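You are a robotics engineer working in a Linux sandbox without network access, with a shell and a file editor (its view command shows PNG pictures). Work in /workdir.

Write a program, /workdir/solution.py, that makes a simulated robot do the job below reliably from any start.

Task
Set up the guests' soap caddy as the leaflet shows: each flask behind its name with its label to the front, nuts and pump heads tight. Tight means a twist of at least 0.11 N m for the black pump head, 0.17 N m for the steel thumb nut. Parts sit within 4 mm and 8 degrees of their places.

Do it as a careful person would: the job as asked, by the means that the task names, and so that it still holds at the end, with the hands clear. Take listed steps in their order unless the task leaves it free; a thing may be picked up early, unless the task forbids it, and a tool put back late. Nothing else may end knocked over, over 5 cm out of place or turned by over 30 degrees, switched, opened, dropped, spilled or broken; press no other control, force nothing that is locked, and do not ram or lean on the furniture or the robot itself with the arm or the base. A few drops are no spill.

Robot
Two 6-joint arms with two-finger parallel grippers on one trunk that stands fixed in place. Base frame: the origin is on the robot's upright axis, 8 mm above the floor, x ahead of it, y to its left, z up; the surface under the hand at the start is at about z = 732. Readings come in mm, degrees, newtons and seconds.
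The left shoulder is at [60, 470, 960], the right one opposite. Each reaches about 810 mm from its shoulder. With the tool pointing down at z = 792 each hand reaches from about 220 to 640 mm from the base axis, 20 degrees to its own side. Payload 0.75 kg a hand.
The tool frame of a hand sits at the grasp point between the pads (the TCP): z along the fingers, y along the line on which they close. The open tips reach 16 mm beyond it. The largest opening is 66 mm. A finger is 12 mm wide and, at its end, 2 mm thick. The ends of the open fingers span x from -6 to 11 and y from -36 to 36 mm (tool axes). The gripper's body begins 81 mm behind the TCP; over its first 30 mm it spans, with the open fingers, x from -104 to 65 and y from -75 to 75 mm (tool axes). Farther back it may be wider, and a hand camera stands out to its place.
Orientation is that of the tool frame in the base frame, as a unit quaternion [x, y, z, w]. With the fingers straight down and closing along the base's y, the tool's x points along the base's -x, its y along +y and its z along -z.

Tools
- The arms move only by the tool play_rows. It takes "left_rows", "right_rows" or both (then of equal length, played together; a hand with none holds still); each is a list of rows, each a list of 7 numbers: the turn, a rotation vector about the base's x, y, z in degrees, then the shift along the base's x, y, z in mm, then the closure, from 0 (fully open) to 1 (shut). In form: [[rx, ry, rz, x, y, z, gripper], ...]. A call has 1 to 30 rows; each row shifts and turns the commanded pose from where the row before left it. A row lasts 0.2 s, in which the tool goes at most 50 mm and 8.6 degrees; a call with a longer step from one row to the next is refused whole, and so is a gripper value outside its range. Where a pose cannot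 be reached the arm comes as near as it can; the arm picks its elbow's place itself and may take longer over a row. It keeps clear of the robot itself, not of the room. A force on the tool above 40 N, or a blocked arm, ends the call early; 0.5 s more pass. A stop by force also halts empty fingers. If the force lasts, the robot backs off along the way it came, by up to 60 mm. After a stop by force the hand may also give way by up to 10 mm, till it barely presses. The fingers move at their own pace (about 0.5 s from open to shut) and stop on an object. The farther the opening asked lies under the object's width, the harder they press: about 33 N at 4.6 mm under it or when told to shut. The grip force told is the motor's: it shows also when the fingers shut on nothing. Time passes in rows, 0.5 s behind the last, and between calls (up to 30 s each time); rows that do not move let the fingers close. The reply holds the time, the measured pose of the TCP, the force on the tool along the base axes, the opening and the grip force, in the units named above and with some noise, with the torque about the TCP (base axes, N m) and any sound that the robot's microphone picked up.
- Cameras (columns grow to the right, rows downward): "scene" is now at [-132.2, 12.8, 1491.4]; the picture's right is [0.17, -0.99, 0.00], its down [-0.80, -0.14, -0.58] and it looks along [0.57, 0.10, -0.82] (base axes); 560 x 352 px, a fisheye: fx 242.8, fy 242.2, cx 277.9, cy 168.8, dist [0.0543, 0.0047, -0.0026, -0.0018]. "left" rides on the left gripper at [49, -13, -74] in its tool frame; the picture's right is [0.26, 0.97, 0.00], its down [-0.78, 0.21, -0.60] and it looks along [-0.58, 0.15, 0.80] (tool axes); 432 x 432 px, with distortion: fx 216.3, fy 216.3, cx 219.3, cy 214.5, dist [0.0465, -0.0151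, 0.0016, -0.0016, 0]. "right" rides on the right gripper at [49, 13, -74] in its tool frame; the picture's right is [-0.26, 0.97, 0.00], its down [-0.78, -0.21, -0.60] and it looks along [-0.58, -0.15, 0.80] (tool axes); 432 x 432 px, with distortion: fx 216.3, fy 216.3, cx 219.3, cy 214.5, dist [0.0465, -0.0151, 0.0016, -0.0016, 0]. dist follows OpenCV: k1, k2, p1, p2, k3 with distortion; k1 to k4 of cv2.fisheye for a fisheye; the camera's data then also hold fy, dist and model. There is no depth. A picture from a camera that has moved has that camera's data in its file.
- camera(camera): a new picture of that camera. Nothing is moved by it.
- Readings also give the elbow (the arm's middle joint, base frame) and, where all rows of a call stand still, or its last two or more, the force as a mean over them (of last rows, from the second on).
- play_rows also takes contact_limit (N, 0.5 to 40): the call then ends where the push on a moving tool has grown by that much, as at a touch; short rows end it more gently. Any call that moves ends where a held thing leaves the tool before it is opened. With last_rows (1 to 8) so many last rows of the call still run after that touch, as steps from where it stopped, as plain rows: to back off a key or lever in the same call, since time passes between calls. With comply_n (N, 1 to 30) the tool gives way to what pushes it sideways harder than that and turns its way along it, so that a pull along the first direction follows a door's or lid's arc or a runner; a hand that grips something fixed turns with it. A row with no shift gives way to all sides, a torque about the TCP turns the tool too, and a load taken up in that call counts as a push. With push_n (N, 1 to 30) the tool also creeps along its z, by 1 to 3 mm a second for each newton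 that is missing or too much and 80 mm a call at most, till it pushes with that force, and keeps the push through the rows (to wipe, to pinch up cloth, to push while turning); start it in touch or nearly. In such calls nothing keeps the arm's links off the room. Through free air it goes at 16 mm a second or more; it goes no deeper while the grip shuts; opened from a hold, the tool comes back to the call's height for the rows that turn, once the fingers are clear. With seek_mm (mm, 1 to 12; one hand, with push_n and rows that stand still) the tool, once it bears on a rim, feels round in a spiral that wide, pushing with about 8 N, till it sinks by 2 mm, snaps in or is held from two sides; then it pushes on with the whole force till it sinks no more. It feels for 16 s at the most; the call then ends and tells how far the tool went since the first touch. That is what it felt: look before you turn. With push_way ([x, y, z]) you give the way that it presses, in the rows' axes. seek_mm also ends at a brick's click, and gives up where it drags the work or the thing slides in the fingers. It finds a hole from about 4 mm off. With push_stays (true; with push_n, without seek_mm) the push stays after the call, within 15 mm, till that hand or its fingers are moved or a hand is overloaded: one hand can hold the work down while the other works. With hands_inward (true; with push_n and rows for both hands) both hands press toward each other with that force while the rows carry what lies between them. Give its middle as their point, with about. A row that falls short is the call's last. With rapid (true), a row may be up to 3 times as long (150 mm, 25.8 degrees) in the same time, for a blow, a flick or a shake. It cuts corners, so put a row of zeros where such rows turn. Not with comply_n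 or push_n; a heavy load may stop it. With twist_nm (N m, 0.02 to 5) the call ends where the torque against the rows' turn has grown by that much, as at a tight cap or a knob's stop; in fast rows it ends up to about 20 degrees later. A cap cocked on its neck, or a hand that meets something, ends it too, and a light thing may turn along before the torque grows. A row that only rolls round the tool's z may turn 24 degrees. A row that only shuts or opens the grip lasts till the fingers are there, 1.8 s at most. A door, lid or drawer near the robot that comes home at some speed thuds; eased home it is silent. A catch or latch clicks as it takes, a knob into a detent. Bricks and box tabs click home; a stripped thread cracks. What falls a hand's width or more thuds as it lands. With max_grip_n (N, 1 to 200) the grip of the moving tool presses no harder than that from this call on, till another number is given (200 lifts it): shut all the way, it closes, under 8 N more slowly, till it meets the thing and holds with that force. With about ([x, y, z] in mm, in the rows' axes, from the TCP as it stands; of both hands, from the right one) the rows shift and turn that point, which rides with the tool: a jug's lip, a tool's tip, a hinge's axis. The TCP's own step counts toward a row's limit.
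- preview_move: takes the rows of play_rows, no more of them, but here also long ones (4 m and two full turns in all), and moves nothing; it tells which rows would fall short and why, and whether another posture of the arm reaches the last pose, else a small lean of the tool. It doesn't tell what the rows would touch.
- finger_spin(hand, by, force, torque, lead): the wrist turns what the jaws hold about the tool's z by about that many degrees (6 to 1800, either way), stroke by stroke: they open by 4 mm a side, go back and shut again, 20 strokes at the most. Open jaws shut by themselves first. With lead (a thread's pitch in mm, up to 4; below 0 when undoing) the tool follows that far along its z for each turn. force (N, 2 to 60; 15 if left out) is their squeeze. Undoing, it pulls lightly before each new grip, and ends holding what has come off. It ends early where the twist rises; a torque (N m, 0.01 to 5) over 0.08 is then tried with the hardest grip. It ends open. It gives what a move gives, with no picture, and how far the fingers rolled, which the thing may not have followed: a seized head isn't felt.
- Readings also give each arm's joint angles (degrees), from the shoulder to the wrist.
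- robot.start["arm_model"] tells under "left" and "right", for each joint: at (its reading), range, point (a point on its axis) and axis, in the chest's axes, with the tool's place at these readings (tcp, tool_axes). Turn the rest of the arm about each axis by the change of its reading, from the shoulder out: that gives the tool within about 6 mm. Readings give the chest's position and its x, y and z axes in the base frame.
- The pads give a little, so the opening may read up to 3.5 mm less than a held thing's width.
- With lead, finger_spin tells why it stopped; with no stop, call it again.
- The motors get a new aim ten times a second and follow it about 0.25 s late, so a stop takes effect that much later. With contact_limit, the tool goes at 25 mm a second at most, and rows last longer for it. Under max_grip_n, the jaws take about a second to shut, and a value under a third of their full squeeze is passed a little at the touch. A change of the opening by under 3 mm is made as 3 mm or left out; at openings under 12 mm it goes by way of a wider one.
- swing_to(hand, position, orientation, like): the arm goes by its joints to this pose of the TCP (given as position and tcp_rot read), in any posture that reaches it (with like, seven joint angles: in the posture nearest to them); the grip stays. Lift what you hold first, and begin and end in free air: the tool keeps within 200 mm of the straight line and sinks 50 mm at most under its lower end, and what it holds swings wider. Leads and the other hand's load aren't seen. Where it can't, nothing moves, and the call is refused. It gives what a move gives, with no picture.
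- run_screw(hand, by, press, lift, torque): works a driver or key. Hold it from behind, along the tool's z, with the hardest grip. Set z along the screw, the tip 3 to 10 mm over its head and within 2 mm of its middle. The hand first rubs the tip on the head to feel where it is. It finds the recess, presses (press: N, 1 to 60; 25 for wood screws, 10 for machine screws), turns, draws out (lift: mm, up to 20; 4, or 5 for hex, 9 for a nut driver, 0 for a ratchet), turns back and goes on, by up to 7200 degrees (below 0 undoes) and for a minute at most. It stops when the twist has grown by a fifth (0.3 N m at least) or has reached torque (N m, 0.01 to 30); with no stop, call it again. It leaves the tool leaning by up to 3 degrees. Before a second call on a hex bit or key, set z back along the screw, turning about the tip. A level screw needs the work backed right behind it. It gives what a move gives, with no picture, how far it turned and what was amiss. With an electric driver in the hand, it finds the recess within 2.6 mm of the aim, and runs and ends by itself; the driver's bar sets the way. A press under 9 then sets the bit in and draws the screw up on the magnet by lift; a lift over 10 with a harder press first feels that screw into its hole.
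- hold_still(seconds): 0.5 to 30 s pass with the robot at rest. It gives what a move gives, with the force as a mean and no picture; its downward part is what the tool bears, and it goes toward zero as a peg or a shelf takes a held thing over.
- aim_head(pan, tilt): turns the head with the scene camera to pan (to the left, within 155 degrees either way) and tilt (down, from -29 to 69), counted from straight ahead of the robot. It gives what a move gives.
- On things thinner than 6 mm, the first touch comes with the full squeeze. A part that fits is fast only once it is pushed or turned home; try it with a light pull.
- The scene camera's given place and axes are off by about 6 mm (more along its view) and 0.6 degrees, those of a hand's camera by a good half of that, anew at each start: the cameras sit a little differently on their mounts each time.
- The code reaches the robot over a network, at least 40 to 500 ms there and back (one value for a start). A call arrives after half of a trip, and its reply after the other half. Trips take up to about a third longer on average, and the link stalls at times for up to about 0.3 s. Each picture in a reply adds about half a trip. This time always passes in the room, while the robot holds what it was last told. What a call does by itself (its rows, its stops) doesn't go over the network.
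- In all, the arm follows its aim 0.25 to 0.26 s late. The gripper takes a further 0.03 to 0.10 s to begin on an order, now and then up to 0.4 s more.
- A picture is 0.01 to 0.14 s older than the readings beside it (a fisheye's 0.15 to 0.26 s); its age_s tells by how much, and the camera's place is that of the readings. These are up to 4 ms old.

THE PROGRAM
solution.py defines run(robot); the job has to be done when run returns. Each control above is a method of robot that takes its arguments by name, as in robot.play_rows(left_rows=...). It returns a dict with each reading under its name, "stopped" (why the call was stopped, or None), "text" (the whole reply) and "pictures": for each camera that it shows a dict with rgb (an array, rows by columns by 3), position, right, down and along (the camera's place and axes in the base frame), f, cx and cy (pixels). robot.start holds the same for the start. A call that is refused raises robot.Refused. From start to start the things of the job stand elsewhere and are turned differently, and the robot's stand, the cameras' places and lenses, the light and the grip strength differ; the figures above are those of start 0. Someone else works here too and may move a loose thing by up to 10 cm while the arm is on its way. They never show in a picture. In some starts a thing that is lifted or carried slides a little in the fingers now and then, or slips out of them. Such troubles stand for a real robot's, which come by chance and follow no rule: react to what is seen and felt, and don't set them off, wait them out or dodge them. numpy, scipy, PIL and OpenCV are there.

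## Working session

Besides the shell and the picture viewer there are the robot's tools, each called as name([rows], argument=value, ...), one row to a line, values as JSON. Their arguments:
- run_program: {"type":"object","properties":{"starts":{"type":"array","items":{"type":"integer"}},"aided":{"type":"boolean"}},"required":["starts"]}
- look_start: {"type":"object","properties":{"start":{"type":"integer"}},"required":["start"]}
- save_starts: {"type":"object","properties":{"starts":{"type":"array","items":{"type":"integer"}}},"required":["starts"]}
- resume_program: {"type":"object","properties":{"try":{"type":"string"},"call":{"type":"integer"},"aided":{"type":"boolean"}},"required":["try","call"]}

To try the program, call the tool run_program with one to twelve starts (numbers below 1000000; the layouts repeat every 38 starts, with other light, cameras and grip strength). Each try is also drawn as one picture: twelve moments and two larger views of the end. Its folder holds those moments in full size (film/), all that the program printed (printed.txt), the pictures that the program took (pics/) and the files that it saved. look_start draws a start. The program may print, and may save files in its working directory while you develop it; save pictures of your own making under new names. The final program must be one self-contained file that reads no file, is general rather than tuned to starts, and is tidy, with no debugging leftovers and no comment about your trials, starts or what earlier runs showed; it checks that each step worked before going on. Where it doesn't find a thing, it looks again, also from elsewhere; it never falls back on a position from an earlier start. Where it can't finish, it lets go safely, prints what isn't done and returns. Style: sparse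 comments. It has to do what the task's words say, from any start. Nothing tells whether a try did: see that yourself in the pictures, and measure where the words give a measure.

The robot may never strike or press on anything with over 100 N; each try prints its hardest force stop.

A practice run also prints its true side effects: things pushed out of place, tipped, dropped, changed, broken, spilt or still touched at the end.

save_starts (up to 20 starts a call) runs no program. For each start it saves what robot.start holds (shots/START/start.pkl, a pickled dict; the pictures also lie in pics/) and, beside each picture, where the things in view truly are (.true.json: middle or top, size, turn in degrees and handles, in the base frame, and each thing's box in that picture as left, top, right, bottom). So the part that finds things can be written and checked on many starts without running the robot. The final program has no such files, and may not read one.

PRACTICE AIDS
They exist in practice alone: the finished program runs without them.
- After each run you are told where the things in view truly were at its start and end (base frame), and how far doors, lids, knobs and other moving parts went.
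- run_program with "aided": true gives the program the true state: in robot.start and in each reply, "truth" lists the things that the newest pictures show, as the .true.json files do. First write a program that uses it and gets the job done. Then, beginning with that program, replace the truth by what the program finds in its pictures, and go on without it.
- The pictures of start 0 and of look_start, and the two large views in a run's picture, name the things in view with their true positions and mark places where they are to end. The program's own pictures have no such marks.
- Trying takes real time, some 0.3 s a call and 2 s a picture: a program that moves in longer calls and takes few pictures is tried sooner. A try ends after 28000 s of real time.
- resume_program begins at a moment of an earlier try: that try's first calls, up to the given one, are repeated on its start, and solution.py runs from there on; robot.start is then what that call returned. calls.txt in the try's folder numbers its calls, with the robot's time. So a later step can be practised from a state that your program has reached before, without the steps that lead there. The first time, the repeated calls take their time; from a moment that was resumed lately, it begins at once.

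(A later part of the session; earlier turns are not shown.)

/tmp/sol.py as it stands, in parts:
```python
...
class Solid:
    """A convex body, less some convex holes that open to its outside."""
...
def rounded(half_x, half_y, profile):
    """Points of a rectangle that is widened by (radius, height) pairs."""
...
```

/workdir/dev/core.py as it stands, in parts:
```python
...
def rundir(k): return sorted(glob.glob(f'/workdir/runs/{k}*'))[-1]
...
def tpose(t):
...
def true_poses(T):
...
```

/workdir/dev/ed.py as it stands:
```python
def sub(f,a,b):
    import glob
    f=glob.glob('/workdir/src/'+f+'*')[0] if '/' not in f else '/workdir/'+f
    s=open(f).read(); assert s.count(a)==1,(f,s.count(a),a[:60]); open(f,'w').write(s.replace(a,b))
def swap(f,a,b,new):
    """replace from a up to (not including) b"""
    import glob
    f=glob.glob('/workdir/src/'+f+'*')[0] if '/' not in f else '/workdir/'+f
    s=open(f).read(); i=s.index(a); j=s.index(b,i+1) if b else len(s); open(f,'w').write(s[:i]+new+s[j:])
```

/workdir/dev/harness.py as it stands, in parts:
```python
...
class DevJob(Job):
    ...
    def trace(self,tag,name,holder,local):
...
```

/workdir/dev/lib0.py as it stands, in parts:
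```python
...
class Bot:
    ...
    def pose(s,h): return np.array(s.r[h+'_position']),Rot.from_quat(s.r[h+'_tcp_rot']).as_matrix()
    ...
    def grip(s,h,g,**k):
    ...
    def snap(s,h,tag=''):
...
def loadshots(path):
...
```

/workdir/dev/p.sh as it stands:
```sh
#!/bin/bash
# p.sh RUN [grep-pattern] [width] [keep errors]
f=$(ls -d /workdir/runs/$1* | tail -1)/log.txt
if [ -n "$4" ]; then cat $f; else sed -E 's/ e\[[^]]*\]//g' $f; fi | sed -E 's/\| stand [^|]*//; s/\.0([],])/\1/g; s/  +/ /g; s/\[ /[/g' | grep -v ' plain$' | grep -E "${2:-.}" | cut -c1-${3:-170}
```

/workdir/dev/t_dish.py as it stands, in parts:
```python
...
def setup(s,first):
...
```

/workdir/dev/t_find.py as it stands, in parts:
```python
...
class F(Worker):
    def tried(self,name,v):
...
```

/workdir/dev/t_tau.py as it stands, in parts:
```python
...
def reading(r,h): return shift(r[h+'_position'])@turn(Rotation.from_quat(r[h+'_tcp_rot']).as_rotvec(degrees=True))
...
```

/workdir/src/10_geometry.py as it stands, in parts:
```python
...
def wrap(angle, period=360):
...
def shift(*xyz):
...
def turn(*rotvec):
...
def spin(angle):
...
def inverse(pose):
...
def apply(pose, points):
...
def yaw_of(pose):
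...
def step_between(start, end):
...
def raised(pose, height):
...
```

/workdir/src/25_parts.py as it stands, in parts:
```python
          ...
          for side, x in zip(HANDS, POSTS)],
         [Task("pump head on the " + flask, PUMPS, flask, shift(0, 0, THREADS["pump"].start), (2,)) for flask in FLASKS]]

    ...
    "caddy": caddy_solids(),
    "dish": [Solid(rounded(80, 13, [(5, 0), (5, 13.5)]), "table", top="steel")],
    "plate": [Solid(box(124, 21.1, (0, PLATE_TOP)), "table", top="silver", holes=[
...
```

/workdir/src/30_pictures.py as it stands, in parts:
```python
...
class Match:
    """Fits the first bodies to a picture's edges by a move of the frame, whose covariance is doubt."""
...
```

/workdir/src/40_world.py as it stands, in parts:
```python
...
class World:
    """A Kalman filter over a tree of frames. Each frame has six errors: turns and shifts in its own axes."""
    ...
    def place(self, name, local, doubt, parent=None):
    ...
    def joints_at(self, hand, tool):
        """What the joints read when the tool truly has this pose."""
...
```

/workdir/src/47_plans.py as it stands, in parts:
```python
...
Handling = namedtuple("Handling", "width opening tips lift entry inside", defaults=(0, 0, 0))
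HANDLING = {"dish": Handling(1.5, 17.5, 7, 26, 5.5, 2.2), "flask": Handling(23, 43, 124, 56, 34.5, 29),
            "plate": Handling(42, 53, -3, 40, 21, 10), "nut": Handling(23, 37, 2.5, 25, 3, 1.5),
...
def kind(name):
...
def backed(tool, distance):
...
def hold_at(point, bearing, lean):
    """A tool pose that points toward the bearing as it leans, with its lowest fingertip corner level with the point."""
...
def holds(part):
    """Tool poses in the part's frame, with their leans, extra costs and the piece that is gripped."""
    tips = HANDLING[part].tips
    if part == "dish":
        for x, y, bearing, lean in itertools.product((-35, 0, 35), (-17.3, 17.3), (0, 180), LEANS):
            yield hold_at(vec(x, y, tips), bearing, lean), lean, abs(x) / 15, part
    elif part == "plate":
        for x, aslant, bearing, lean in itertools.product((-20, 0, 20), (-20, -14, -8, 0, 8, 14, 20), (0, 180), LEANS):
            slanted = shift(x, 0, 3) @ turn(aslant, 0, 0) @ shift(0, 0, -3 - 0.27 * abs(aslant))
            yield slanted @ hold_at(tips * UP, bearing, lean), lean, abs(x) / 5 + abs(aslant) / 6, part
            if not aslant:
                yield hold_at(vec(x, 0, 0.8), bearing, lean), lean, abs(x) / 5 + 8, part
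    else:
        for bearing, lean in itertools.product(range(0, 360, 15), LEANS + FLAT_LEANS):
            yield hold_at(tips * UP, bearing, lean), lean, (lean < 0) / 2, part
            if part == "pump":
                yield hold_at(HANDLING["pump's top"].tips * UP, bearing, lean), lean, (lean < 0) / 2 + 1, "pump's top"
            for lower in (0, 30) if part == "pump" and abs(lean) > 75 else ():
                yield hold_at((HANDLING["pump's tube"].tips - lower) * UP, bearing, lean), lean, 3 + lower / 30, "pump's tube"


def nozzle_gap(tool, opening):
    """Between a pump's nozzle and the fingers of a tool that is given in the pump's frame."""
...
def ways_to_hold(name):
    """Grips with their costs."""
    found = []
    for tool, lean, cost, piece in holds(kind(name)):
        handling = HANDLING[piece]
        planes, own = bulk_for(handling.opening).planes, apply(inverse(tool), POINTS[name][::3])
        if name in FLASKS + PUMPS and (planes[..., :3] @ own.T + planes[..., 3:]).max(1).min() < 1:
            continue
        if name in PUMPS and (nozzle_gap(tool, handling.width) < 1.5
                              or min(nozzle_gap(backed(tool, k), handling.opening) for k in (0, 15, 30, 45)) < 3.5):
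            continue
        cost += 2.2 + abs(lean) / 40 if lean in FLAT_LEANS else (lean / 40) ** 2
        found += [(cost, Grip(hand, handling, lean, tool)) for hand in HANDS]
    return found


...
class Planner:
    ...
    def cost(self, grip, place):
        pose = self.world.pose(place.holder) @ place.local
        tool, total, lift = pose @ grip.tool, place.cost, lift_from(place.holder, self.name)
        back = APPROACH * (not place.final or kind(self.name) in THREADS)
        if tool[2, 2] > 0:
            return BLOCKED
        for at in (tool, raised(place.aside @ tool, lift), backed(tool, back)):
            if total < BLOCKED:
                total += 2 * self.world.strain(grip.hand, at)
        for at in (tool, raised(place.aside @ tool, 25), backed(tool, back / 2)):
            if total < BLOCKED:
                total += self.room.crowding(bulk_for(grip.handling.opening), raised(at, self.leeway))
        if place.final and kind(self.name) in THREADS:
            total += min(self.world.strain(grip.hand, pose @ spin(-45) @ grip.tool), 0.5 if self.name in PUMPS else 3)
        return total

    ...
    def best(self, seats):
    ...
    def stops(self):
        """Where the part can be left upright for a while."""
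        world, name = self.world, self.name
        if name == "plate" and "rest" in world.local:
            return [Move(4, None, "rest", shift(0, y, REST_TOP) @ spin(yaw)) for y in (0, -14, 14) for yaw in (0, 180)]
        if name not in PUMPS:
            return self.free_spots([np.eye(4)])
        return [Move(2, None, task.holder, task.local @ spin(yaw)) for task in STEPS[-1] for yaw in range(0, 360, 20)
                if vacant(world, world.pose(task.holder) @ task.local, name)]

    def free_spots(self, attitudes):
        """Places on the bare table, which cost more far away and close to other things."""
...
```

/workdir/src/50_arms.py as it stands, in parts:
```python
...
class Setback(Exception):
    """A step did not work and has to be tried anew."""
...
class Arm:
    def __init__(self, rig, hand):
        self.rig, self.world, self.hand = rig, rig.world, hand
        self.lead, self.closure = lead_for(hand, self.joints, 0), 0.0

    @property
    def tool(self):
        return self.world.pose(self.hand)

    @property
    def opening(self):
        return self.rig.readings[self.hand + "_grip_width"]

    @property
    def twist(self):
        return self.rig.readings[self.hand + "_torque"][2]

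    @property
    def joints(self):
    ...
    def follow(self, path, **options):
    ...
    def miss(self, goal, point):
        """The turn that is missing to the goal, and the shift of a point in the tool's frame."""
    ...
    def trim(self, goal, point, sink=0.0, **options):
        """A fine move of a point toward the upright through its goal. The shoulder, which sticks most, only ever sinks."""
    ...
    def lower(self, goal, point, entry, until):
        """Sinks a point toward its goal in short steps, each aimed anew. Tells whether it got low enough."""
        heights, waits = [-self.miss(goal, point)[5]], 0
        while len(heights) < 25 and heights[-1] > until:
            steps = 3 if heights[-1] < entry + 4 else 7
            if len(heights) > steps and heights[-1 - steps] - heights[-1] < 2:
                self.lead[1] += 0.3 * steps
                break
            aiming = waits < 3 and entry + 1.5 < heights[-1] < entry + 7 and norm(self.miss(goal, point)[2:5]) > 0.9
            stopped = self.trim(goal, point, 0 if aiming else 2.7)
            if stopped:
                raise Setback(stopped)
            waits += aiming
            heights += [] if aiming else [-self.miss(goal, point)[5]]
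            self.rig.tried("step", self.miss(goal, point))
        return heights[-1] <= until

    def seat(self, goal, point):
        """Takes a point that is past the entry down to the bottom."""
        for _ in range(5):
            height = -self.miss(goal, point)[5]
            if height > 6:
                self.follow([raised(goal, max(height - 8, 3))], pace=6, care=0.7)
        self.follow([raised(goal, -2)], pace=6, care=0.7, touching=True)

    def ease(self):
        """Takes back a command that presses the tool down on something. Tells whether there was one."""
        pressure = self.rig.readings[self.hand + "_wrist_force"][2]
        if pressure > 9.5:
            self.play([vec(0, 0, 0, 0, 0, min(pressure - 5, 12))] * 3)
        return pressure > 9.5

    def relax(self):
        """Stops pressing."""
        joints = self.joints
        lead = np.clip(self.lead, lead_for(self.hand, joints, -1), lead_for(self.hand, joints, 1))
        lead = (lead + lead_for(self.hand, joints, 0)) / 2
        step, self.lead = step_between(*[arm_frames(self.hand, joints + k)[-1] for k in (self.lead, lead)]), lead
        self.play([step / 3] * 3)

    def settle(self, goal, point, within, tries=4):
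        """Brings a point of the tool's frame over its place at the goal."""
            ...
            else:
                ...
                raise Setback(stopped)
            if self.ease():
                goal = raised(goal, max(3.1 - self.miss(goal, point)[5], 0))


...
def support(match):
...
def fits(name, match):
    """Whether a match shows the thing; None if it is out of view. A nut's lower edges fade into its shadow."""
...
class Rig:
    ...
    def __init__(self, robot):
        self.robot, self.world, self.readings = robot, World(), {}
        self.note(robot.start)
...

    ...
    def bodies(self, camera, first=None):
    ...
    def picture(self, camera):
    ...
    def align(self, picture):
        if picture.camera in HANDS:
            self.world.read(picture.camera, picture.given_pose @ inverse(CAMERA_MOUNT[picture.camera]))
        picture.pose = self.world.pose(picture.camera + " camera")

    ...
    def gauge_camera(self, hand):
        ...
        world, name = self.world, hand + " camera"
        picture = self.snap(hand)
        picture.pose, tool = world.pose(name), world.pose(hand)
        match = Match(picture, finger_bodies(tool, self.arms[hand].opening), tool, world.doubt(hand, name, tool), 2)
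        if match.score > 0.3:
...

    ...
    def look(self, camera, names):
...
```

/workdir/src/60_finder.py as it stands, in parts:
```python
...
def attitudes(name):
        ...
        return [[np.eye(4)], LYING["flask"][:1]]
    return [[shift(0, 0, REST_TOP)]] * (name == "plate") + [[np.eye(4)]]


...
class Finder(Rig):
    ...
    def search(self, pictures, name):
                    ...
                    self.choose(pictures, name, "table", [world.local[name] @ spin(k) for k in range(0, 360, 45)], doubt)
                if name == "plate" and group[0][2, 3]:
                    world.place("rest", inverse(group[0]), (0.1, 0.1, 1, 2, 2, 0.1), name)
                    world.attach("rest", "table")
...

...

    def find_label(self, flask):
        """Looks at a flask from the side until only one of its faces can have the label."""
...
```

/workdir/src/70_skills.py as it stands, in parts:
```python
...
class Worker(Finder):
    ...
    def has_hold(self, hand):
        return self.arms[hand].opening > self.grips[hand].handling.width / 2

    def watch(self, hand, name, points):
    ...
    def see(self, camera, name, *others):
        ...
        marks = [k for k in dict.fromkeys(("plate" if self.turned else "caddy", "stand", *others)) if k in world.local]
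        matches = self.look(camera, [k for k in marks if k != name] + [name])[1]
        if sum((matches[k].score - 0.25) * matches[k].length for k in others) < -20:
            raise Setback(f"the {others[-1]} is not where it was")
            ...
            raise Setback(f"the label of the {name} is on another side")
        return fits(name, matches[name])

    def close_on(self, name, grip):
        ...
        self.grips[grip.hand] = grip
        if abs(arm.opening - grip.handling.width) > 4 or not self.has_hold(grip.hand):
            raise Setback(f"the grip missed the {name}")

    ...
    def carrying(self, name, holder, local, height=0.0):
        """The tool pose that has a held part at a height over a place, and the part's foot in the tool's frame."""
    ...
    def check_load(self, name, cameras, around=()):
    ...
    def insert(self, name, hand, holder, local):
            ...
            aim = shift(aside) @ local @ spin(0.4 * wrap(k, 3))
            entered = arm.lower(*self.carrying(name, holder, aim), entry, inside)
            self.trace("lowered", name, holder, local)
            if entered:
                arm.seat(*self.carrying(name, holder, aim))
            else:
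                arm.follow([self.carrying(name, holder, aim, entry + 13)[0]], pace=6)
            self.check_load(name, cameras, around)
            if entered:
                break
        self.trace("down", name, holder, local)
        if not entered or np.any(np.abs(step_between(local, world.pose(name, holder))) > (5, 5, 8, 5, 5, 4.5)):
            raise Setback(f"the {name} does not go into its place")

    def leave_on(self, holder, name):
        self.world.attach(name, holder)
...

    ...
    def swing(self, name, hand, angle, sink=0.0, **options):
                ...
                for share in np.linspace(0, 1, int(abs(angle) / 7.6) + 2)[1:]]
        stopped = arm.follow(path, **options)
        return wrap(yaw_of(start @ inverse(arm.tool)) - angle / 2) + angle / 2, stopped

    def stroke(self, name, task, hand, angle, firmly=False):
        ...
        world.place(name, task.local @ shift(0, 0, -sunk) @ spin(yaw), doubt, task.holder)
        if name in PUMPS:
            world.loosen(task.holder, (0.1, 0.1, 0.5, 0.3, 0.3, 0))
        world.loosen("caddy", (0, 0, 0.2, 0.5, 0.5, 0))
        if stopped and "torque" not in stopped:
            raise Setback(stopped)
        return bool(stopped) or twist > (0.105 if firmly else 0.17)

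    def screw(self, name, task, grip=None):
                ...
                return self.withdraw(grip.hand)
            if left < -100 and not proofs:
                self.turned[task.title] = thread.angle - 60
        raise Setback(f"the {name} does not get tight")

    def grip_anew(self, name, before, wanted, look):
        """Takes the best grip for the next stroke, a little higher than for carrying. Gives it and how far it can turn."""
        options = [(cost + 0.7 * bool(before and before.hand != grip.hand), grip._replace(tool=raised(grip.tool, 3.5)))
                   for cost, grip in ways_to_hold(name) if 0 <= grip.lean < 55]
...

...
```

```bash
cd /workdir/dev; cp -r ../src ../src_052; cat > e1.py <<'E'
from ed import *
# mount
sub('50','''        self.robot, self.world, self.readings = robot, World(), {}''','''        self.robot, self.world, self.readings, self.mounts = robot, World(), {}, dict(CAMERA_MOUNT)''')
sub('50','inverse(CAMERA_MOUNT[picture.camera]))','inverse(self.mounts[picture.camera]))')
sub('50','''        picture = self.snap(hand)
''','''        picture = self.snap(hand)
        self.mounts[hand] = world.local[name] = inverse(world.reading[hand]) @ picture.given_pose
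''')
# dish
sub('25','''    "dish": [Solid(rounded(80, 13, [(5, 0), (5, 13.5)]), "table", top="steel")],''',
'''    "dish": [Solid(rounded(80, 13, [(5, 13.2), (5, 13.5)]), "table", top="steel"),
             Solid(rounded(80, 13, [(4.95, 0), (4.95, 13.3)]), "table", drawn=False)],''')
swap('47','HANDLING = {','Grip = ','''HANDLING = {"dish": Handling(1.5, 17.5, 6.5, 26, 5.5, 2.2), "flask": Handling(23, 43, 126.5, 56, 34.5, 29),
            "plate": Handling(42, 53, -3, 40, 21, 11.5), "nut": Handling(23, 37, 4.5, 25, 3, 1.5),
            "pump": Handling(31.5, 44, 4.5, 118, 8, 4), "pump's top": Handling(21, 34, 38.5),
            "pump's tube": Handling(3.5, 22, -35)}
''')
sub('47','hold_at(vec(x, 0, 0.8), bearing, lean)','hold_at(vec(x, 0, 2.8), bearing, lean)')
sub('70','raised(grip.tool, 3.5)','raised(grip.tool, 1.5)')
# lower, ease
swap('50','''        heights, waits = [''','''    def seat''','''        heights, waits = [-self.miss(goal, point)[5]], 0
        while len(heights) < 25 and heights[-1] > until:
            steps = 3 if heights[-1] < entry + 4 else 7
            if len(heights) > steps and heights[-1 - steps] - heights[-1] < 2:
                self.lead[1] += 0.3 * steps
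                break
            aiming = waits < 3 and entry + 1.5 < heights[-1] < entry + 7 and norm(self.miss(goal, point)[2:5]) > 0.9
            stopped = self.trim(goal, point, 0 if aiming else 2.7)
            if stopped:
                raise Setback(stopped)
            if aiming:
                heights, waits = [], waits + 1
            heights.append(-self.miss(goal, point)[5])
            self.rig.tried("step", self.miss(goal, point))
        return heights[-1] <= until

''')
swap('50','    def ease(self):','    def relax','')
sub('50','''            if self.ease():
                goal = raised(goal, max(3.1 - self.miss(goal, point)[5], 0))
''','''            if self.pressure > 9.5:
                goal = raised(goal, max(2 - self.miss(goal, point)[5], 0))
                self.follow([goal], care=0.85)
''')
sub('50','''    @property
    def joints(self):''','''    @property
    def pressure(self):
        return self.rig.readings[self.hand + "_wrist_force"][2]

    @property
    def joints(self):''')
# insert
swap('70','''            entered = arm.lower(''','''    def leave_on''','''            entered = arm.lower(*self.carrying(name, holder, aim), entry, inside)
            self.trace("lowered", name, holder, local)
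            if entered:
                arm.seat(*self.carrying(name, holder, aim))
                self.check_load(name, cameras, around)
                self.trace("down", name, holder, local)
                if np.all(np.abs(step_between(local, world.pose(name, holder))[3:]) < (9, 9, 5)):
                    return
            arm.follow([self.carrying(name, holder, aim, entry + 13)[0]], pace=6)
            self.check_load(name, cameras, around)
        raise Setback(f"the {name} does not go into its place")

''')
sub('70','''        return self.arms[hand].opening > self.grips[hand].handling.width / 2
''','''        width = self.grips[hand].handling.width
        return max(width / 2, width - 4) < self.arms[hand].opening < width + 4
''')
sub('70','''        if abs(arm.opening - grip.handling.width) > 4 or not self.has_hold(grip.hand):''','''        if not self.has_hold(grip.hand):''')
# plate
sub('60','''    return [[shift(0, 0, REST_TOP)]] * (name == "plate") + [[np.eye(4)]]''','''    return [[np.eye(4)] + [shift(0, 0, REST_TOP)] * (name == "plate")]''')
sub('60','''                if name == "plate" and group[0][2, 3]:
                    world.place("rest", inverse(group[0]), (0.1, 0.1, 1, 2, 2, 0.1), name)''','''                if name == "plate" and "rest" not in world.local and world.local[name][2, 3] > REST_TOP / 2:
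                    world.place("rest", shift(0, 0, -REST_TOP), (0.1, 0.1, 1, 2, 2, 0.1), name)''')
sub('47','''        if place.final and kind(self.name) in THREADS:
''','''        if place.final and self.name == "plate":
            total += (max(abs(tool[2, 1]) / RAD - 8, 0) / 2.5) ** 2
        if place.final and kind(self.name) in THREADS:
''')
sub('47','''            return [Move(4, None, "rest", shift(0, y, REST_TOP) @ spin(yaw)) for y in (0, -14, 14) for yaw in (0, 180)]
''','''            return [Move(4, None, "rest", shift(0, y, REST_TOP) @ spin(yaw)) for y in (0, -12, 12, -18, 18)
                    for yaw in (0, 180)] + self.free_spots([np.eye(4)])
''')
# swing
sub('70','''        stopped = arm.follow(path, **options)
''','''        path = itertools.takewhile(lambda tool: self.world.joints_at(hand, tool)[2] > JOINT_LOW[2] - 8, path)
        stopped = arm.follow(list(path) or [start], **options)
''')
sub('70','''        return bool(stopped) or twist > (0.105 if firmly else 0.17)''','''        return bool(stopped) or (twist > 0.105 and name in NUTS if firmly else twist > 0.17 + 0.04 * (name in PUMPS))''')
sub('25','THREADS["pump"].start), (2,))','THREADS["pump"].start), (3,))')
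E
python3 e1.py; cat lib0.py | head -60; cat t_find.py | head -50
```

```text
import numpy as np, pickle, time
from scipy.spatial.transform import Rotation as Rot
np.set_printoptions(suppress=True,linewidth=200,precision=2)
DOWN=np.diag([-1.,1,-1])
def Rz(a): return Rot.from_euler('z',a,degrees=True).as_matrix()
def Ry(a): return Rot.from_euler('y',a,degrees=True).as_matrix()
def Rx(a): return Rot.from_euler('x',a,degrees=True).as_matrix()
def rv(R): return Rot.from_matrix(R).as_rotvec(degrees=True)
def Rv(v): return Rot.from_rotvec(v,degrees=True).as_matrix()
def A(*x): return np.array(x,float)
SH={'left':A(60,470,960),'right':A(60,-470,960)}
CAM={'left':A(49,-13,-74),'right':A(49,13,-74)}
def ik(h,p,R):
    sg=1 if h=='right' else -1
    w=p-R[:,2]*199.7-SH[h]; d=np.linalg.norm(w)
    if d>603: return None
    az=np.degrees(np.arctan2(w[1],w[0])); el=np.degrees(np.arctan2(np.hypot(w[0],w[1]),w[2]))
    a=np.degrees(np.arccos((305.9**2+d*d-300**2)/(2*305.9*d))); b=np.degrees(np.arccos((300**2+d*d-305.9**2)/(600*d)))
    q2=el-a-11.3; q4=el+b-q2
    M=(Rz(az)@Ry(q2+q4)).T@R
    q5,q6,q7=Rot.from_matrix(M).as_euler('ZYZ',degrees=True)
    return A(sg*az,q2,0,q4,sg*q5,q6,sg*q7)
def okq(q): return q is not None and -104<q[1]<70 and q[5]<125 and abs(q[6])<173 and abs(q[4])<173
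class Bot:
    def __init__(s,robot):
        s.robot=robot; s.r=robot.start; s.g={'left':0,'right':0}; s.shots=[]; s.truth={}; s.note(robot.start)
    def note(s,r):
        if 'left_position' in r: s.r=r
        if 'truth' in r:
            T=r['truth']
            s.lasttruth=T
    def pose(s,h): return np.array(s.r[h+'_position']),Rot.from_quat(s.r[h+'_tcp_rot']).as_matrix()
    def call(s,name,**k):
        r=getattr(s.robot,name)(**k); s.note(r); return r
    def rows(s,h,rows,**k):
        return s.call('play_rows',**{h+'_rows':[[float(x) for x in r] for r in rows]},**k)
    def rel(s,h,d,w=(0,0,0),step=30,**k):
        d=np.array(d,float); w=np.array(w,float)
        n=int(max(np.linalg.norm(d)/step,np.linalg.norm(w)/8))+1
        rows=[[*(w/n),*(d/n),s.g[h]]]*n
        for i in range(0,n,30):
            r=s.rows(h,rows[i:i+30],**k)
            if r['stopped']: print('STOP',r['stopped']); break
        return r
    def move(s,h,p,R,it=1,**k):
        for i in range(it):
            p0,R0=s.pose(h)
            r=s.rel(h,np.array(p)-p0,rv(R@R0.T),**k)
        return r
    def grip(s,h,g,**k):
        s.g[h]=g
        return s.rows(h,[[0]*6+[g]]*2,**k)
    def st(s,h,tag=''):
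        r=s.r; p,R=s.pose(h)
        print(tag,'t',r['time'],h,p,rv(R@DOWN.T),'F',r[h+'_wrist_force'],'T',r[h+'_torque'],'w',r[h+'_grip_width'],r[h+'_grip_force'],r['stopped'],extra(r))
    def snap(s,h,tag=''):
        r=s.call('camera',camera=h)
        s.shots.append(dict(tag=tag,hand=h,pic=r['pictures'][h],r={k:v for k,v in s.r.items() if k not in('pictures',)},truth=r.get('truth')))
        pickle.dump(s.shots[-1],open('shots.pkl','ab'))
        return s.shots[-1]
from t_det import *
class F(Worker):
    def tried(self,name,v):
        e=err(self.P,name,self.world.pose(name)); self.out.append((v,e))
def setup(s,skip=('v1',),cls=F):
    st,L,T=load(s); f=Fake(st); rig=cls(f); rig.P=T2P(T); pics=[]; rig.T=T
    for tag,c,r in L:
        f.next=r
        if tag=='v0': rig.gauge_camera(c)
        if tag not in skip: pics.append(rig.picture(c))
    return rig,pics
class G(F):
    def search(rig,pics,name):
        rig.out=[]; ok=super().search(pics,name); w=rig.world
        if not rig.out: return ok
        v,e=max(rig.out,key=lambda k:k[0]); others=[k[0] for k in rig.out if abs(k[1][0]-e[0])>10 or abs(k[1][2]-e[2])>15]; x=''
        if ok and name!='caddy':
            p=rig.P['caddy']@w.pose(name,'caddy'); e=err(rig.P,name,p)
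            if name in FLASKS: e[2]=wrap(yaw_of(p)-yaw_of(rig.P[name])); x=f' L{w.labels[name][0]-w.labels[name][1:].max():.1f}'
            if tilt_of(p)>30: t=[t for t in rig.T if t['tilt'] and 'pump' in t['name']][0]; x=f' LYING {apply(p,(0,-7,-25))-t["centre"]} {tilt_of(p)-t["tilt"]:.0f} {wrap(yaw_of(p)-t["yaw"]):.0f}'; e*=0
        rig.txt.append(f'{name[:2] if name in FLASKS else kind(name)[:2]} {v*100:.0f}'+(f'/{max(others)*100:.0f}' if others else '')+('' if ok else ' NO')+x+(f' e{e[0]:.0f},{e[2]:.0f}' if e[0]>(14 if name=='caddy' else 6) or abs(e[2])>5 else ''))
        return ok
if __name__=='__main__':
  for s in eval(sys.argv[1]):
    rig,pics=setup(s,cls=G); rig.txt=[]; t0=time.time(); rig.take_stock(pics)
    print(s,'|'.join(rig.txt),f'{time.time()-t0:.0f}s',flush=True)
    pickle.dump(rig.world.state(),open(DIRS[s]+'/found.pkl','wb'))
```

```bash
cd /workdir/dev; cat > t_noz.py <<'E'
from t_dish import *
R=[]
for st in eval(sys.argv[1]):
    S=loadshots(rundir(f'052_start{st}')+'/shots.pkl'); out=[]
    for s in S:
        name=' '.join(s['tag'].split()[2:])
        if name not in PUMPS or name not in s['poses'] or s['reply'][s['hand']+'_grip_width']<33: continue
        P=s['poses']; pose=P[name]
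        if not any(f in P and norm(apply(P[f],(0,0,131))-pose[:3,3])<6 for f in FLASKS): continue
        T=[t for t in s['truth'] or [] if 'pump' in t['name']]; C=[t for t in s['truth'] or [] if 'bottle caddy' in t['name']]
        if not T or not C: continue
        fix=P['caddy']@inverse(tpose(C[0])); t=min((fix@tpose(t) for t in T),key=lambda p:norm(p[:3,3]-pose[:3,3]))
        true=wrap(yaw_of(t)-yaw_of(pose))
        p,B=setup(s,name); t0=time.time(); res=[]
        for k in range(0,360,20):
            g=pose@spin(k)
            m=Match(p,[(SHAPES[name][3:5],g),(SHAPES[name][:3],g)]+B[1:],g,np.diag(vec(.2,.2,6,.5,.5,.5)**2))
            res.append((m.score*m.length**.5,m.score,m.length,wrap(yaw_of(m.pose)-yaw_of(pose))))
        res=np.array(res); good=np.abs(wrap(res[:,3]-true))<20
        a=res[good][res[good][:,0].argmax()]; b=res[~good][res[~good][:,0].argmax()]
        out.append(f"{s['n']}:{a[1]*100:.0f}/{a[2]:.0f} {b[1]*100:.0f}/{b[2]:.0f}"+(f" T{true:.0f}" if abs(true)>8 else ''))
    print(st,round(time.time()-t0,2),' | '.join(out))
E
timeout 550 python3 t_noz.py "[388,380,390]"
```

```text
388 0.02 208:69/66 83/33 | 209:79/45 78/30 | 210:74/78 72/30 | 211:58/62 57/44 | 212:61/14 59/51 | 213:72/64 34/22 T45 | 214:82/38 79/30 T45 | 215:77/78 64/15 T62 | 216:64/78 51/42 T107 | 237:70/58 69/15 | 238:74/68 62/22 | 239:59/33 50/36 | 240:77/57 43/24 | 241:77/56 58/34 | 242:82/20 47/33 | 243:81/45 30/80 | 244:80/40 43/39 | 245:0/0 0/0 | 246:75/14 23/72 | 256:81/54 39/42 | 257:81/66 43/46 | 258:79/51 21/72 | 259:80/66 39/57 | 260:77/74 43/68 | 261:0/0 0/0 | 262:74/66 37/48 | 263:64/62 52/36 T110 | 264:59/45 44/44 T105 | 265:71/45 56/38 T95 | 266:81/33 45/44 T95 | 267:82/38 55/42 T96 | 268:77/54 49/28 T91 | 269:79/50 41/48 T97 | 270:56/38 49/56 T98 | 271:81/46 43/45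 T122 | 272:60/40 63/36 T113 | 273:83/26 83/30 T136 | 274:72/56 34/50 T130 | 275:79/24 43/78 T119 | 276:84/20 38/57 T110 | 277:0/0 0/0 T110
380 0.24 312:70/34 11/51 | 328:69/58 66/32 | 329:51/33 28/57 | 330:56/60 79/33 | 331:70/50 79/16 | 332:74/56 69/28 | 333:84/15 21/69 | 334:51/72 76/33 | 335:84/42 59/32 | 336:84/52 56/32 | 337:84/56 48/30 | 338:0/0 0/0 | 349:34/39 52/34 | 350:63/70 75/32 | 351:66/66 68/32 | 352:66/76 68/33 | 360:0/0 39/54 | 361:84/22 23/38 | 362:79/33 24/63 | 363:71/40 75/22 | 364:55/18 79/18 | 365:78/22 33/57 | 366:0/0 82/21 | 367:65/69 70/18 | 368:74/64 75/30 | 369:0/0 0/0 | 370:65/64 73/22 | 380:77/69 73/20 | 381:76/44 55/28 | 382:64/63 52/33 | 383:78/60 53/20 | 384:72/39 72/14 | 385:75/52 64/22 | 386:76/51 57/33 | 387:0/0 0/0 | 388:77/52 40/33
390 0.24 162:68/51 32/60 | 163:81/42 43/57 | 164:79/39 44/51 | 165:76/51 63/57 | 172:73/66 19/68 | 173:78/26 30/68 | 174:77/36 40/68 | 175:78/44 42/38 | 176:78/46 31/70 | 177:73/36 22/75 | 178:0/0 0/0 | 199:70/66 29/58 | 200:83/52 57/33 | 201:74/63 56/36 | 202:78/44 52/38 | 203:83/54 52/36 | 204:74/64 53/36 | 205:0/0 29/69 | 206:70/64 30/62 | 207:66/68 30/64 | 208:76/39 32/66 | 209:0/0 0/0 | 219:82/27 40/54 | 220:55/21 39/50 | 221:75/56 55/18 | 222:72/54 59/32 | 223:61/33 40/33 | 224:78/52 61/18 | 225:76/62 56/16 | 226:0/0 0/0 | 227:76/63 45/36
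```

```bash
cd /workdir/dev; python3 calls.py 052_start388 908 926 | cut -c1-170; python3 show.py 052_start388 "[211,212,213,214,215,216]" 330 3 n
```

```text
908 l 10 [  1.8   1.6   0.1  28.   -5.4 -75.7] 0.33 {} P [500.7  -0.2 884.4] w 43.7 F [-8.2, 11.1, -0.5] T 0.04 
909 l 3 [-0.2 -0.3 -0.2 -2.8 -4.8  6.9] 0.33 {} P [500.4  -5.1 892.1] w 43.7 F [-3.8, 5.3, 0.7] T 0.06 
910 l 3 [0. 0. 0. 0. 0. 0.] 1.0 {} P [501.9  -5.4 892.6] w 31.2 F [1.7, -2.3, 7.3] T 0.08 
911 l 15 [ -3.   -0.7 -91.8  -0.7  -1.6   3.4] 1.0 {'twist_nm': 0.12} P [499.4  -6.  891.8] w 31.2 F [-11.8, 9.7, -0.2] T 0.11 
912 l 3 [0. 0. 0. 0. 0. 0.] 0.33 {} P [499.   -6.1 891.5] w 44.2 F [-10.9, 8.7, 0.0] T 0.06 
913 l 9 [-1.2 -1.4  0.  -9.2 37.8 77.9] 0.33 {} P [491.3  29.8 945.3] w 44.2 F [-2.1, 0.7, -3.5] T 0.09 
914 l 22 [  32.3   21.8   93.9 -230.1  376.8  104.2] 0.33 {} P [ 265.6  413.5 1087. ] w 44.2 F [4.6, -1.5, 2.6] T 0.01 
915 r 3 [0. 0. 0. 0. 0. 0.] 0.33 {} P [ 265.7 -408.5 1087.5] w 43.7 F [5.3, 0.7, 2.7] T 0.02 
916 r 22 [  31.2  -19.9   93.5  239.9  377.1 -146.8] 0.33 {} P [504.7 -32.8 929.2] w 43.7 F [-13.1, -10.0, -1.8] T 0.07 
918 r 4 [ 2.5 -2.4  0.2 -0.5 -1.6 33.6] 0.33 {} P [505.2 -31.6 939.9] w 43.7 F [14.8, 11.3, 1.6] T 0.08 
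919 r 10 [ -1.7   2.2  -0.1  -4.5  31.3 -75.7] 0.33 {} P [501.4  -3.8 888.6] w 43.7 F [-12.6, -10.9, -2.0] T 0.05 
920 r 4 [ 1.5 -2.   0.1 -1.1  0.7 27.1] 0.33 {} P [499.2  -2.3 890.1] w 43.7 F [15.4, 13.2, -0.6] T 0.09 
921 r 3 [ 0.1  0.3  0.1  1.1 -2.5  0.2] 0.33 {} P [498.4  -4.  891.2] w 43.7 F [6.3, 6.1, -1.3] T 0.07 
922 r 3 [ 0.5 -0.6 -0.3  2.4  1.3  0.7] 0.33 {} P [501.9  -2.4 895.8] w 43.7 F [-4.2, -3.2, -2.2] T -0.06 
923 r 4 [ -2.5   2.7   0.2  -5.   -1.1 -32.2] 0.33 {} P [499.5  -3.7 888.5] w 43.7 F [-3.2, -3.1, 0.4] T -0.11 
924 r 4 [ 0.7 -0.3 -0.3  3.2  0.4  6.5] 0.33 {} P [500.1  -3.3 888.7] w 43.7 F [-7.6, -5.8, -0.7] T 0.04 
925 r 3 [0. 0. 0. 0. 0. 0.] 1.0 {} P [500.8  -2.3 889.1] w 31.2 F [10.9, 7.8, 10.0] T 0.09 
926 r 17 [  -2.4    2.2 -106.5   -1.9   -1.8   -5.8] 1.0 {'twist_nm': 0.12} P [500.1  -4.1 888.8] w 31.2 F [-9.0, -14.3, 0.0] T 0.07 
278
```

View /workdir/pics/m.png

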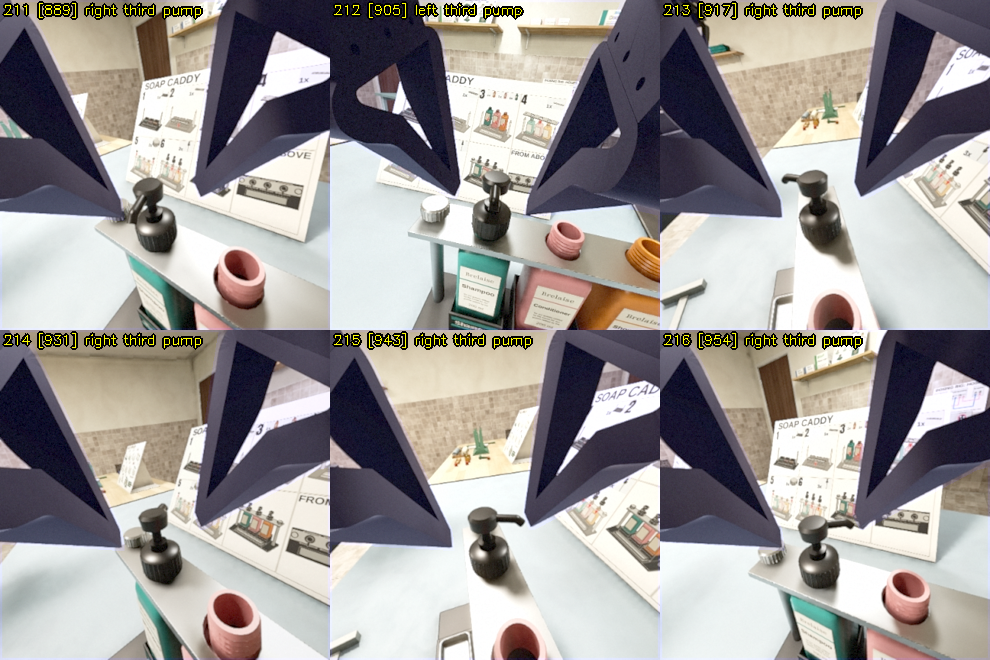

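```bash
cd /workdir/dev; cat > e2.py <<'E'
from ed import *
swap('47','''        if name in PUMPS and (nozzle_gap(tool''','''        cost += 2.2 +''','''        if name in PUMPS:
            gap = min(nozzle_gap(backed(tool, k), handling.opening) for k in (0, 15, 30, 45))
            if gap < 3.5 or nozzle_gap(tool, handling.width) < 1.5:
                continue
            cost += max(9 - gap, 0) / 8
''')
sub('70','''        matches = self.look(camera, [k for k in marks if k != name] + [name])[1]
''','''        picture, matches = self.look(camera, [k for k in marks if k != name] + [name])
''')
sub('70','''        return fits(name, matches[name])
''','''        if name in PUMPS and world.parent[name] in FLASKS and self.find_nozzle(picture, name):
            raise Setback(f"the nozzle of the {name} has swung round")
        return fits(name, matches[name])
''')
sub('60','''    def find_label(self''','''    def find_nozzle(self, picture, pump):
        """Corrects a pump's yaw if its nozzle is plainly elsewhere. Tells whether it was."""
        solids, others, doubt = SHAPES[pump], self.bodies(picture.camera, pump)[1:], vec(0.2, 0.2, 6, 0.5, 0.5, 0.5)
        poses = [self.world.pose(pump) @ spin(yaw) for yaw in range(0, 360, 20)]
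        matches = (Match(picture, [(solids[3:5], k), (solids[:3], k)] + others, k, np.diag(doubt ** 2)) for k in poses)
        if support(next(matches)) > -0.3 or support(best := max(matches, key=support)) < 1.8:
            return False
        self.world.local[pump] = self.world.local[pump] @ spin(yaw_of(inverse(poses[0]) @ best.pose))
        return True

    def find_label(self''')
sub('70','''            if left < -100 and not proofs:
''','''            if left < (-100 if name in NUTS else -35) and not proofs:
''')
E
python3 e2.py; cat > t_dish2.py <<'E'
from t_dish import *
seat=shift(0,-31.1,10)
H={'in':seat,'xp':seat@shift(2.5,0,2.75)@turn(0,-1.9,0),'xm':seat@shift(-2.5,0,2.75)@turn(0,1.9,0),'yp':seat@shift(0,3,2.75)@turn(9,0,0),'ym':seat@shift(0,-3,2.75)@turn(-9,0,0),'up':raised(seat,5.5)}
for st in eval(sys.argv[1]):
    S=loadshots(rundir(f'052_start{st}')+'/shots.pkl'); n=0
    for s in S:
        T=true_poses(s['truth'] or [])
        if s['hand']=='scene' or not all(k in T and k in s['poses'] for k in('dish','caddy')) or 'dish' not in s['tag']: continue
        loc=inverse(T['caddy'])@T['dish']
        if norm(loc[:3,3]-(0,-31.1,10))>8 or min(s['reply'][h+'_grip_width'] for h in HANDS)<8: continue
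        p,B=setup(s,'dish'); n+=1
        if n>6: break
        r={k:Match(p,[(SHAPES['dish'],s['poses']['caddy']@g)]+B[1:],s['poses']['caddy']@g,np.diag(vec(.5,.25,1,1.2,1.2,.5)**2)) for k,g in H.items()}
        print(st,s['n'],s['hand'][0],loc[:3,3]-(0,-31.1,10),[t['tilt'] for t in s['truth'] if 'dish' in t['name']],round(r['in'].length),' '.join(f'{k}:{m.score*100:.0f}/{m.surprise:.1f}' for k,m in r.items()))
E
timeout 500 python3 t_dish2.py "[380,381,382,383,384,385,386,388,389,390]"
```

```text
380 120 l [1.9 1.1 3. ] [2] 138 in:81/1.5 xp:82/2.4 xm:67/3.8 yp:69/2.6 ym:73/4.7 up:69/4.6
380 121 r [1.9 1.1 3. ] [2] 266 in:69/4.2 xp:67/3.9 xm:57/3.2 yp:70/2.4 ym:45/2.3 up:76/5.5
381 44 l [5.9 0.7 3. ] [2] 339 in:78/2.3 xp:84/3.3 xm:75/1.8 yp:79/1.3 ym:76/4.2 up:76/3.6
381 45 r [5.9 0.7 3. ] [2] 332 in:77/2.4 xp:78/4.2 xm:69/2.8 yp:72/3.5 ym:55/2.7 up:59/3.2
381 57 r [5.9 0.7 3. ] [2] 294 in:80/3.0 xp:83/1.4 xm:78/1.1 yp:80/2.1 ym:75/4.5 up:78/3.0
381 58 r [5.9 0.7 3. ] [2] 298 in:81/3.1 xp:84/1.4 xm:79/1.5 yp:82/2.2 ym:77/4.7 up:81/5.3
381 59 r [5.9 0.7 3. ] [2] 322 in:79/2.7 xp:82/2.3 xm:77/2.7 yp:78/3.5 ym:78/3.2 up:77/7.4
381 69 l [-3.3  0.9  3. ] [2] 364 in:77/4.8 xp:60/3.0 xm:80/2.0 yp:64/4.7 ym:48/2.7 up:70/4.3
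382 34 l [-1.4 -0.9  0. ] [0] 537 in:63/2.9 xp:60/1.2 xm:71/1.7 yp:77/5.6 ym:71/3.4 up:60/3.2
382 35 r [-1.4 -0.9  0. ] [0] 356 in:45/4.3 xp:22/3.7 xm:38/4.8 yp:41/5.0 ym:49/6.2 up:35/4.5
382 47 l [-1.4 -0.9  0. ] [0] 536 in:78/2.9 xp:69/2.0 xm:79/2.3 yp:57/2.3 ym:67/3.0 up:70/3.9
382 48 l [-1.4 -0.9  0. ] [0] 556 in:79/2.5 xp:68/2.0 xm:78/2.8 yp:55/2.4 ym:63/3.1 up:69/4.6
382 49 l [-1.4 -0.9  0. ] [0] 608 in:75/1.7 xp:59/1.8 xm:63/1.6 yp:61/2.4 ym:56/2.5 up:48/2.2
382 61 l [1.5 1.1 0. ] [0] 554 in:71/2.4 xp:59/1.5 xm:71/4.5 yp:54/1.3 ym:59/3.0 up:66/4.9
384 23 l [-0.6  0.1  0. ] [0] 532 in:78/1.5 xp:70/1.6 xm:74/1.1 yp:60/3.9 ym:69/3.5 up:63/2.4
384 24 r [-0.6  0.1  0. ] [0] 382 in:81/4.0 xp:62/4.8 xm:76/5.7 yp:58/3.1 ym:29/0.6 up:16/3.6
385 123 l [-1.2 -0.6  0. ] [0] 380 in:77/2.5 xp:72/5.3 xm:77/4.0 yp:57/2.2 ym:68/8.2 up:75/6.7
385 124 r [-1.2 -0.6  0. ] [0] 388 in:75/1.0 xp:68/4.1 xm:66/1.9 yp:64/7.3 ym:70/4.2 up:45/1.1
386 69 r [-0.2 -1.   2. ] [8] 309 in:71/3.4 xp:72/1.5 xm:72/1.8 yp:73/1.9 ym:82/1.8 up:56/2.4
386 70 r [-0.2 -1.   2. ] [8] 297 in:71/3.3 xp:73/1.6 xm:72/2.2 yp:74/1.9 ym:83/1.9 up:53/2.5
386 71 r [-0.2 -1.   2. ] [8] 339 in:73/0.8 xp:74/3.9 xm:66/4.3 yp:73/3.4 ym:81/2.7 up:60/2.9
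386 83 r [ 0.8 -1.   0. ] [0] 312 in:79/4.5 xp:76/5.7 xm:68/5.1 yp:74/6.2 ym:81/2.6 up:59/2.7
386 84 r [ 0.8 -1.   0. ] [0] 312 in:80/4.5 xp:78/5.5 xm:69/5.0 yp:75/6.4 ym:81/2.2 up:56/4.5
386 85 r [ 0.8 -1.   0. ] [0] 330 in:76/3.3 xp:69/5.5 xm:63/5.5 yp:59/4.1 ym:79/4.0 up:57/0.8
388 29 l [1.5 2.1 3. ] [8] 447 in:79/5.0 xp:78/4.1 xm:78/2.5 yp:84/2.1 ym:63/2.8 up:76/2.8
388 30 r [1.5 2.1 3. ] [8] 453 in:50/1.5 xp:49/3.1 xm:49/3.8 yp:76/1.8 ym:71/4.7 up:30/2.0
388 42 l [1.5 2.1 3. ] [8] 470 in:59/1.4 xp:61/3.7 xm:76/3.8 yp:80/1.4 ym:57/1.0 up:76/2.9
388 43 l [1.5 2.1 3. ] [8] 471 in:60/1.0 xp:59/3.0 xm:76/4.1 yp:82/1.7 ym:58/1.6 up:78/3.5
388 44 l [1.5 2.1 3. ] [8] 526 in:64/0.7 xp:53/0.9 xm:78/3.6 yp:82/2.5 ym:57/1.7 up:70/1.8
388 77 l [1.5 1.1 0. ] [0] 400 in:82/0.8 xp:72/2.7 xm:75/4.7 yp:75/7.2 ym:75/3.4 up:65/7.1
389 23 l [ 1.4 -0.   0. ] [0] 129 in:78/2.5 xp:55/4.1 xm:59/4.1 yp:69/1.6 ym:45/5.5 up:48/6.3
389 24 r [ 1.4 -0.   0. ] [0] 336 in:84/1.1 xp:81/5.0 xm:76/3.5 yp:77/5.9 ym:75/3.6 up:62/5.2
390 23 l [0.  0.1 0. ] [0] 542 in:83/2.2 xp:73/3.5 xm:70/0.9 yp:79/5.6 ym:79/1.9 up:61/0.7
390 24 r [0.  0.1 0. ] [0] 376 in:80/3.8 xp:58/5.3 xm:55/5.9 yp:59/3.8 ym:30/2.5 up:19/4.4
```

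```bash
cd /workdir; for s in 380 381 388 389 390; do echo "--$s"; dev/p.sh 052_start$s '(lowered|down|left) (plate|dish)|^== .*(plate|dish)' 110 | grep -v '^#' | head -24; done
```

```text
--380
== [32] dish left lean 0 w1.5 to table cost 9.1 [330. 160. 0.] 45 False
== [65] dish left lean 0 w1.5 to table cost 9.5 [330. 160. 0.] -135 False
 [92] lowered dish [0.1 0.1 0.2 0.9 -1.5 0.9] [-5.3, 6.6, 18.9] 2.2
== [96] dish right lean 45 w1.5 to caddy cost 6.1 [0. -31.1 10. ] 180 True
 [132] lowered dish [0.8 0.8 0.2 -0.3 1.7 0.8] [-4.1, -0.8, 2.5] 2.2
 [135] down dish [-7.8 -2.4 0.1 1.9 -2.4 6.2] [3, 1.2, 1] 2.2
== [167] dish right lean 45 w1.5 to table cost 9.0 [290. -440. 0.] -90 False
 [181] lowered dish [-0.6 -1.7 -0.2 1.4 0.4 -2.3] [-2.1, -4.5, 25.8] 2.2
== [185] dish right lean 45 w1.5 to caddy cost 7.7 [0. -31.1 10. ] 180 True
== [230] dish right lean -20 w1.5 to table cost 9.4 [290. -440. 0.] 90 False
 [264] lowered dish [0. -0.6 0.2 1.1 0.1 -2.8] [-4.9, -2.7, 28.7] 2.2
== [268] dish right lean 45 w1.5 to caddy cost 6.2 [0. -31.1 10. ] 0 True
 [303] lowered dish [0.6 0.6 0.2 -0.1 1.1 0.8] [-3.8, -1.9, 2.8] 2.2
 [306] down dish [-4.9 -3.5 0.5 4.2 2. 8.5] [1.6, 1.5, 1.2] 2.2
== [338] dish right lean 45 w1.5 to table cost 9.2 [290. -440. 0.] 90 False
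 [351] lowered dish [-0.4 -1.3 -0.1 2. -0.5 -2.3] [-3.6, -5.4, 23.2] 2.2
== [355] dish right lean 45 w1.5 to caddy cost 7.5 [0. -31.1 10. ] 0 True
 [389] lowered dish [-0.4 -0.7 0.1 -0.2 0.1 1.5] [-4.1, -1.5, 2.4] 2.2
 [392] down dish [0.2 0.6 0.1 -0.2 0.4 -0.2] [-10.2, -6.4, 4.8] 2.2
 [397] left dish [-0.4 -1. -1. 1. 2.4 1.1]
== [682] plate right lean 30 w42 to caddy cost 3.3 [0. 25.2 131. ] 0 True
 [715] lowered plate [0.5 0.6 -0. 0.3 0.6 8. ] [-6.4, -4.9, -1.8] 41.4
 [719] down plate [0.1 0.6 -0.3 0.5 0.4 -1.4] [3.1, 1.9, 1.4] 41.4
 [724] left plate [-0.2 0.3 0. 0.3 -0.6 -1.7]
--381
== [32] dish left lean -20 w1.5 to caddy cost 2.8 [0. -31.1 10. ] 0 True
 [71] lowered dish [-0.3 0.6 0.1 -0.7 -0.2 -0.1] [-7.2, 10.6, 6.5] 2.0
 [74] down dish [-6.5 0.9 -0.9 -3. -2.8 -1.3] [5.7, -8.5, 1.9] 2.0
== [107] dish left lean -20 w1.5 to caddy cost 0.7 [0. -31.1 10. ] 0 True
 [125] lowered dish [0.7 -1.1 0.2 1.4 0.6 1. ] [-6.2, 11.7, 4.6] 2.0
 [128] down dish [0.6 -0. -0. 3.1 -0.3 1.8] [-5.8, 9.2, 2.6] 2.0
 [133] left dish [2.3 -1.3 -0.3 5.4 1. 1.3]
== [162] dish right lean 0 w1.5 to caddy cost 0.0 [0. -31.1 10. ] 0 True
 [194] lowered dish [-0.7 -1.2 -0.1 0.2 -0.6 2. ] [-1.6, -3.5, 4.6] 2.0
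 [197] down dish [0.7 2.1 -0.3 -1.9 0.7 1.7] [3, 4.6, 5.3] 2.0
 [202] left dish [0.7 2.4 -0.3 -2.3 1.2 1.9]
== [344] plate right lean -20 w42 to caddy cost 4.0 [0. 25.2 131. ] 0 True
 [382] lowered plate [-0.8 -1.4 0. 0.8 -0.7 9.8] [-8.7, -10.2, -1.1] 41.5
 [386] down plate [0.1 -0.2 0.2 -0.3 0.5 1.8] [3.8, 8.3, 12.6] 41.5
 [391] left plate [-0.3 0.2 -0.2 -0.2 -0.1 -1.3]
--388
== [32] dish left lean 30 w1.5 to caddy cost 0.6 [0. -31.1 10. ] 0 True
 [67] lowered dish [1.3 -1.3 -0.1 0.3 0.8 7.2] [-3.8, 7.3, 10.1] 1.8
 [80] lowered dish [-0.8 0.9 0.5 0.7 1.9 4.6] [-0.8, 1.5, 6.1] 1.8
 [90] lowered dish [1.1 -1.6 -0.3 1.3 -1.1 4.5] [-3.1, 3.6, 5.5] 1.8
 [104] lowered dish [-0.3 0.4 0.1 1. 1.9 2. ] [-5.3, 7.2, 4.4] 1.8
 [107] down dish [1.8 -0.3 -0.6 2.3 2.7 0.9] [-0.3, 6.3, 9.9] 2.1
 [112] left dish [8.1 0.2 0.1 0.8 2.4 2.8]
== [141] dish left lean 30 w1.5 to caddy cost 0.9 [0. -31.1 10. ] 0 True
 [173] lowered dish [-0.1 -0.1 0. 0.2 0.1 0.8] [3, -2.2, 0.8] 1.8
 [176] down dish [5.1 -1.6 -0.5 1.2 0.7 -2.8] [-6.2, 7.6, 5.7] 1.8
== [207] dish left lean 30 w1.5 to caddy cost 0.0 [0. -31.1 10. ] 0 True
 [231] lowered dish [-0.7 1.1 0.1 0.5 0.1 7.8] [-6.4, 7.2, 10.5] 1.8
 [243] lowered dish [1.4 -2.1 0.4 -1.1 0.8 2. ] [-5.9, 4.4, 5.9] 1.8
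 [246] down dish [3.2 -0.7 1.7 1.6 2. 2.1] [-9.2, 11.3, 6.2] 1.8
 [251] left dish [2.8 0.3 0.8 0.9 0.9 0.1]
== [382] plate right lean 20 w42 to caddy cost 0.2 [0. 25.2 131. ] 180 True
 [411] lowered plate [-0.2 -0.2 0.4 0.4 -0.3 19.2] [-9.6, -7.5, -2] 41.3
 [429] lowered plate [-1.5 -1.1 0.5 -0.6 0.6 8.4] [-10, -8.6, -0.8] 41.3
 [433] down plate [0.1 0.5 0.4 0.4 1.6 -0.2] [3.8, 4, -2.9] 41.3
 [438] left plate [-0.1 -0.2 -180. -0.7 0.3 -0.4]
--389
== [32] dish right lean 20 w1.5 to caddy cost 0.8 [0. -31.1 10. ] 180 True
 [64] lowered dish [-0. -0.3 0.1 0.3 0. 0.6] [-5.7, -6.5, 1.8] 1.9
 [67] down dish [0.5 0.5 0.2 0.5 -0.6 -1.1] [-10.5, -11.3, 1.8] 1.9
 [72] left dish [-1.3 1.5 -179.8 1.6 -0.3 -0.9]
== [306] plate right lean 0 w42 to caddy cost 0.4 [0. 25.2 131. ] 0 True
 [337] lowered plate [0.9 0.8 -0.1 -0.2 0.1 8.5] [-0.8, -0.2, 1.4] 41.2
 [341] down plate [-0.1 0.1 -0.1 0.6 -0.7 -0.2] [3.6, 2.1, 5.2] 41.2
 [346] left plate [-0.9 -0. -0.4 0.7 -0.3 0.2]
--390
== [32] dish left lean 0 w1.5 to caddy cost 0.0 [0. -31.1 10. ] 0 True
 [66] lowered dish [-0.2 0.2 -0.2 0.4 0.6 1.6] [-1.9, 2.8, 1.3] 1.9
 [69] down dish [0.3 0.4 0.1 1.2 0.3 -1.7] [0.5, -2.2, 1.6] 1.9
 [74] left dish [1.7 0. -0.2 0.9 0.2 -2.6]
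== [252] plate left lean -10 w42 to caddy cost 0.1 [0. 25.2 131. ] 180 True
 [295] lowered plate [-1.3 0.8 0.1 -0.4 -0.4 8.3] [-8.2, 8.6, -1.4] 41.3
 [299] down plate [0.1 0.4 0.2 0.1 0.8 -0.6] [10.7, -10, 0.4] 41.3
 [304] left plate [-0.8 0.5 -179.9 -0.4 0.8 -1.1]
```

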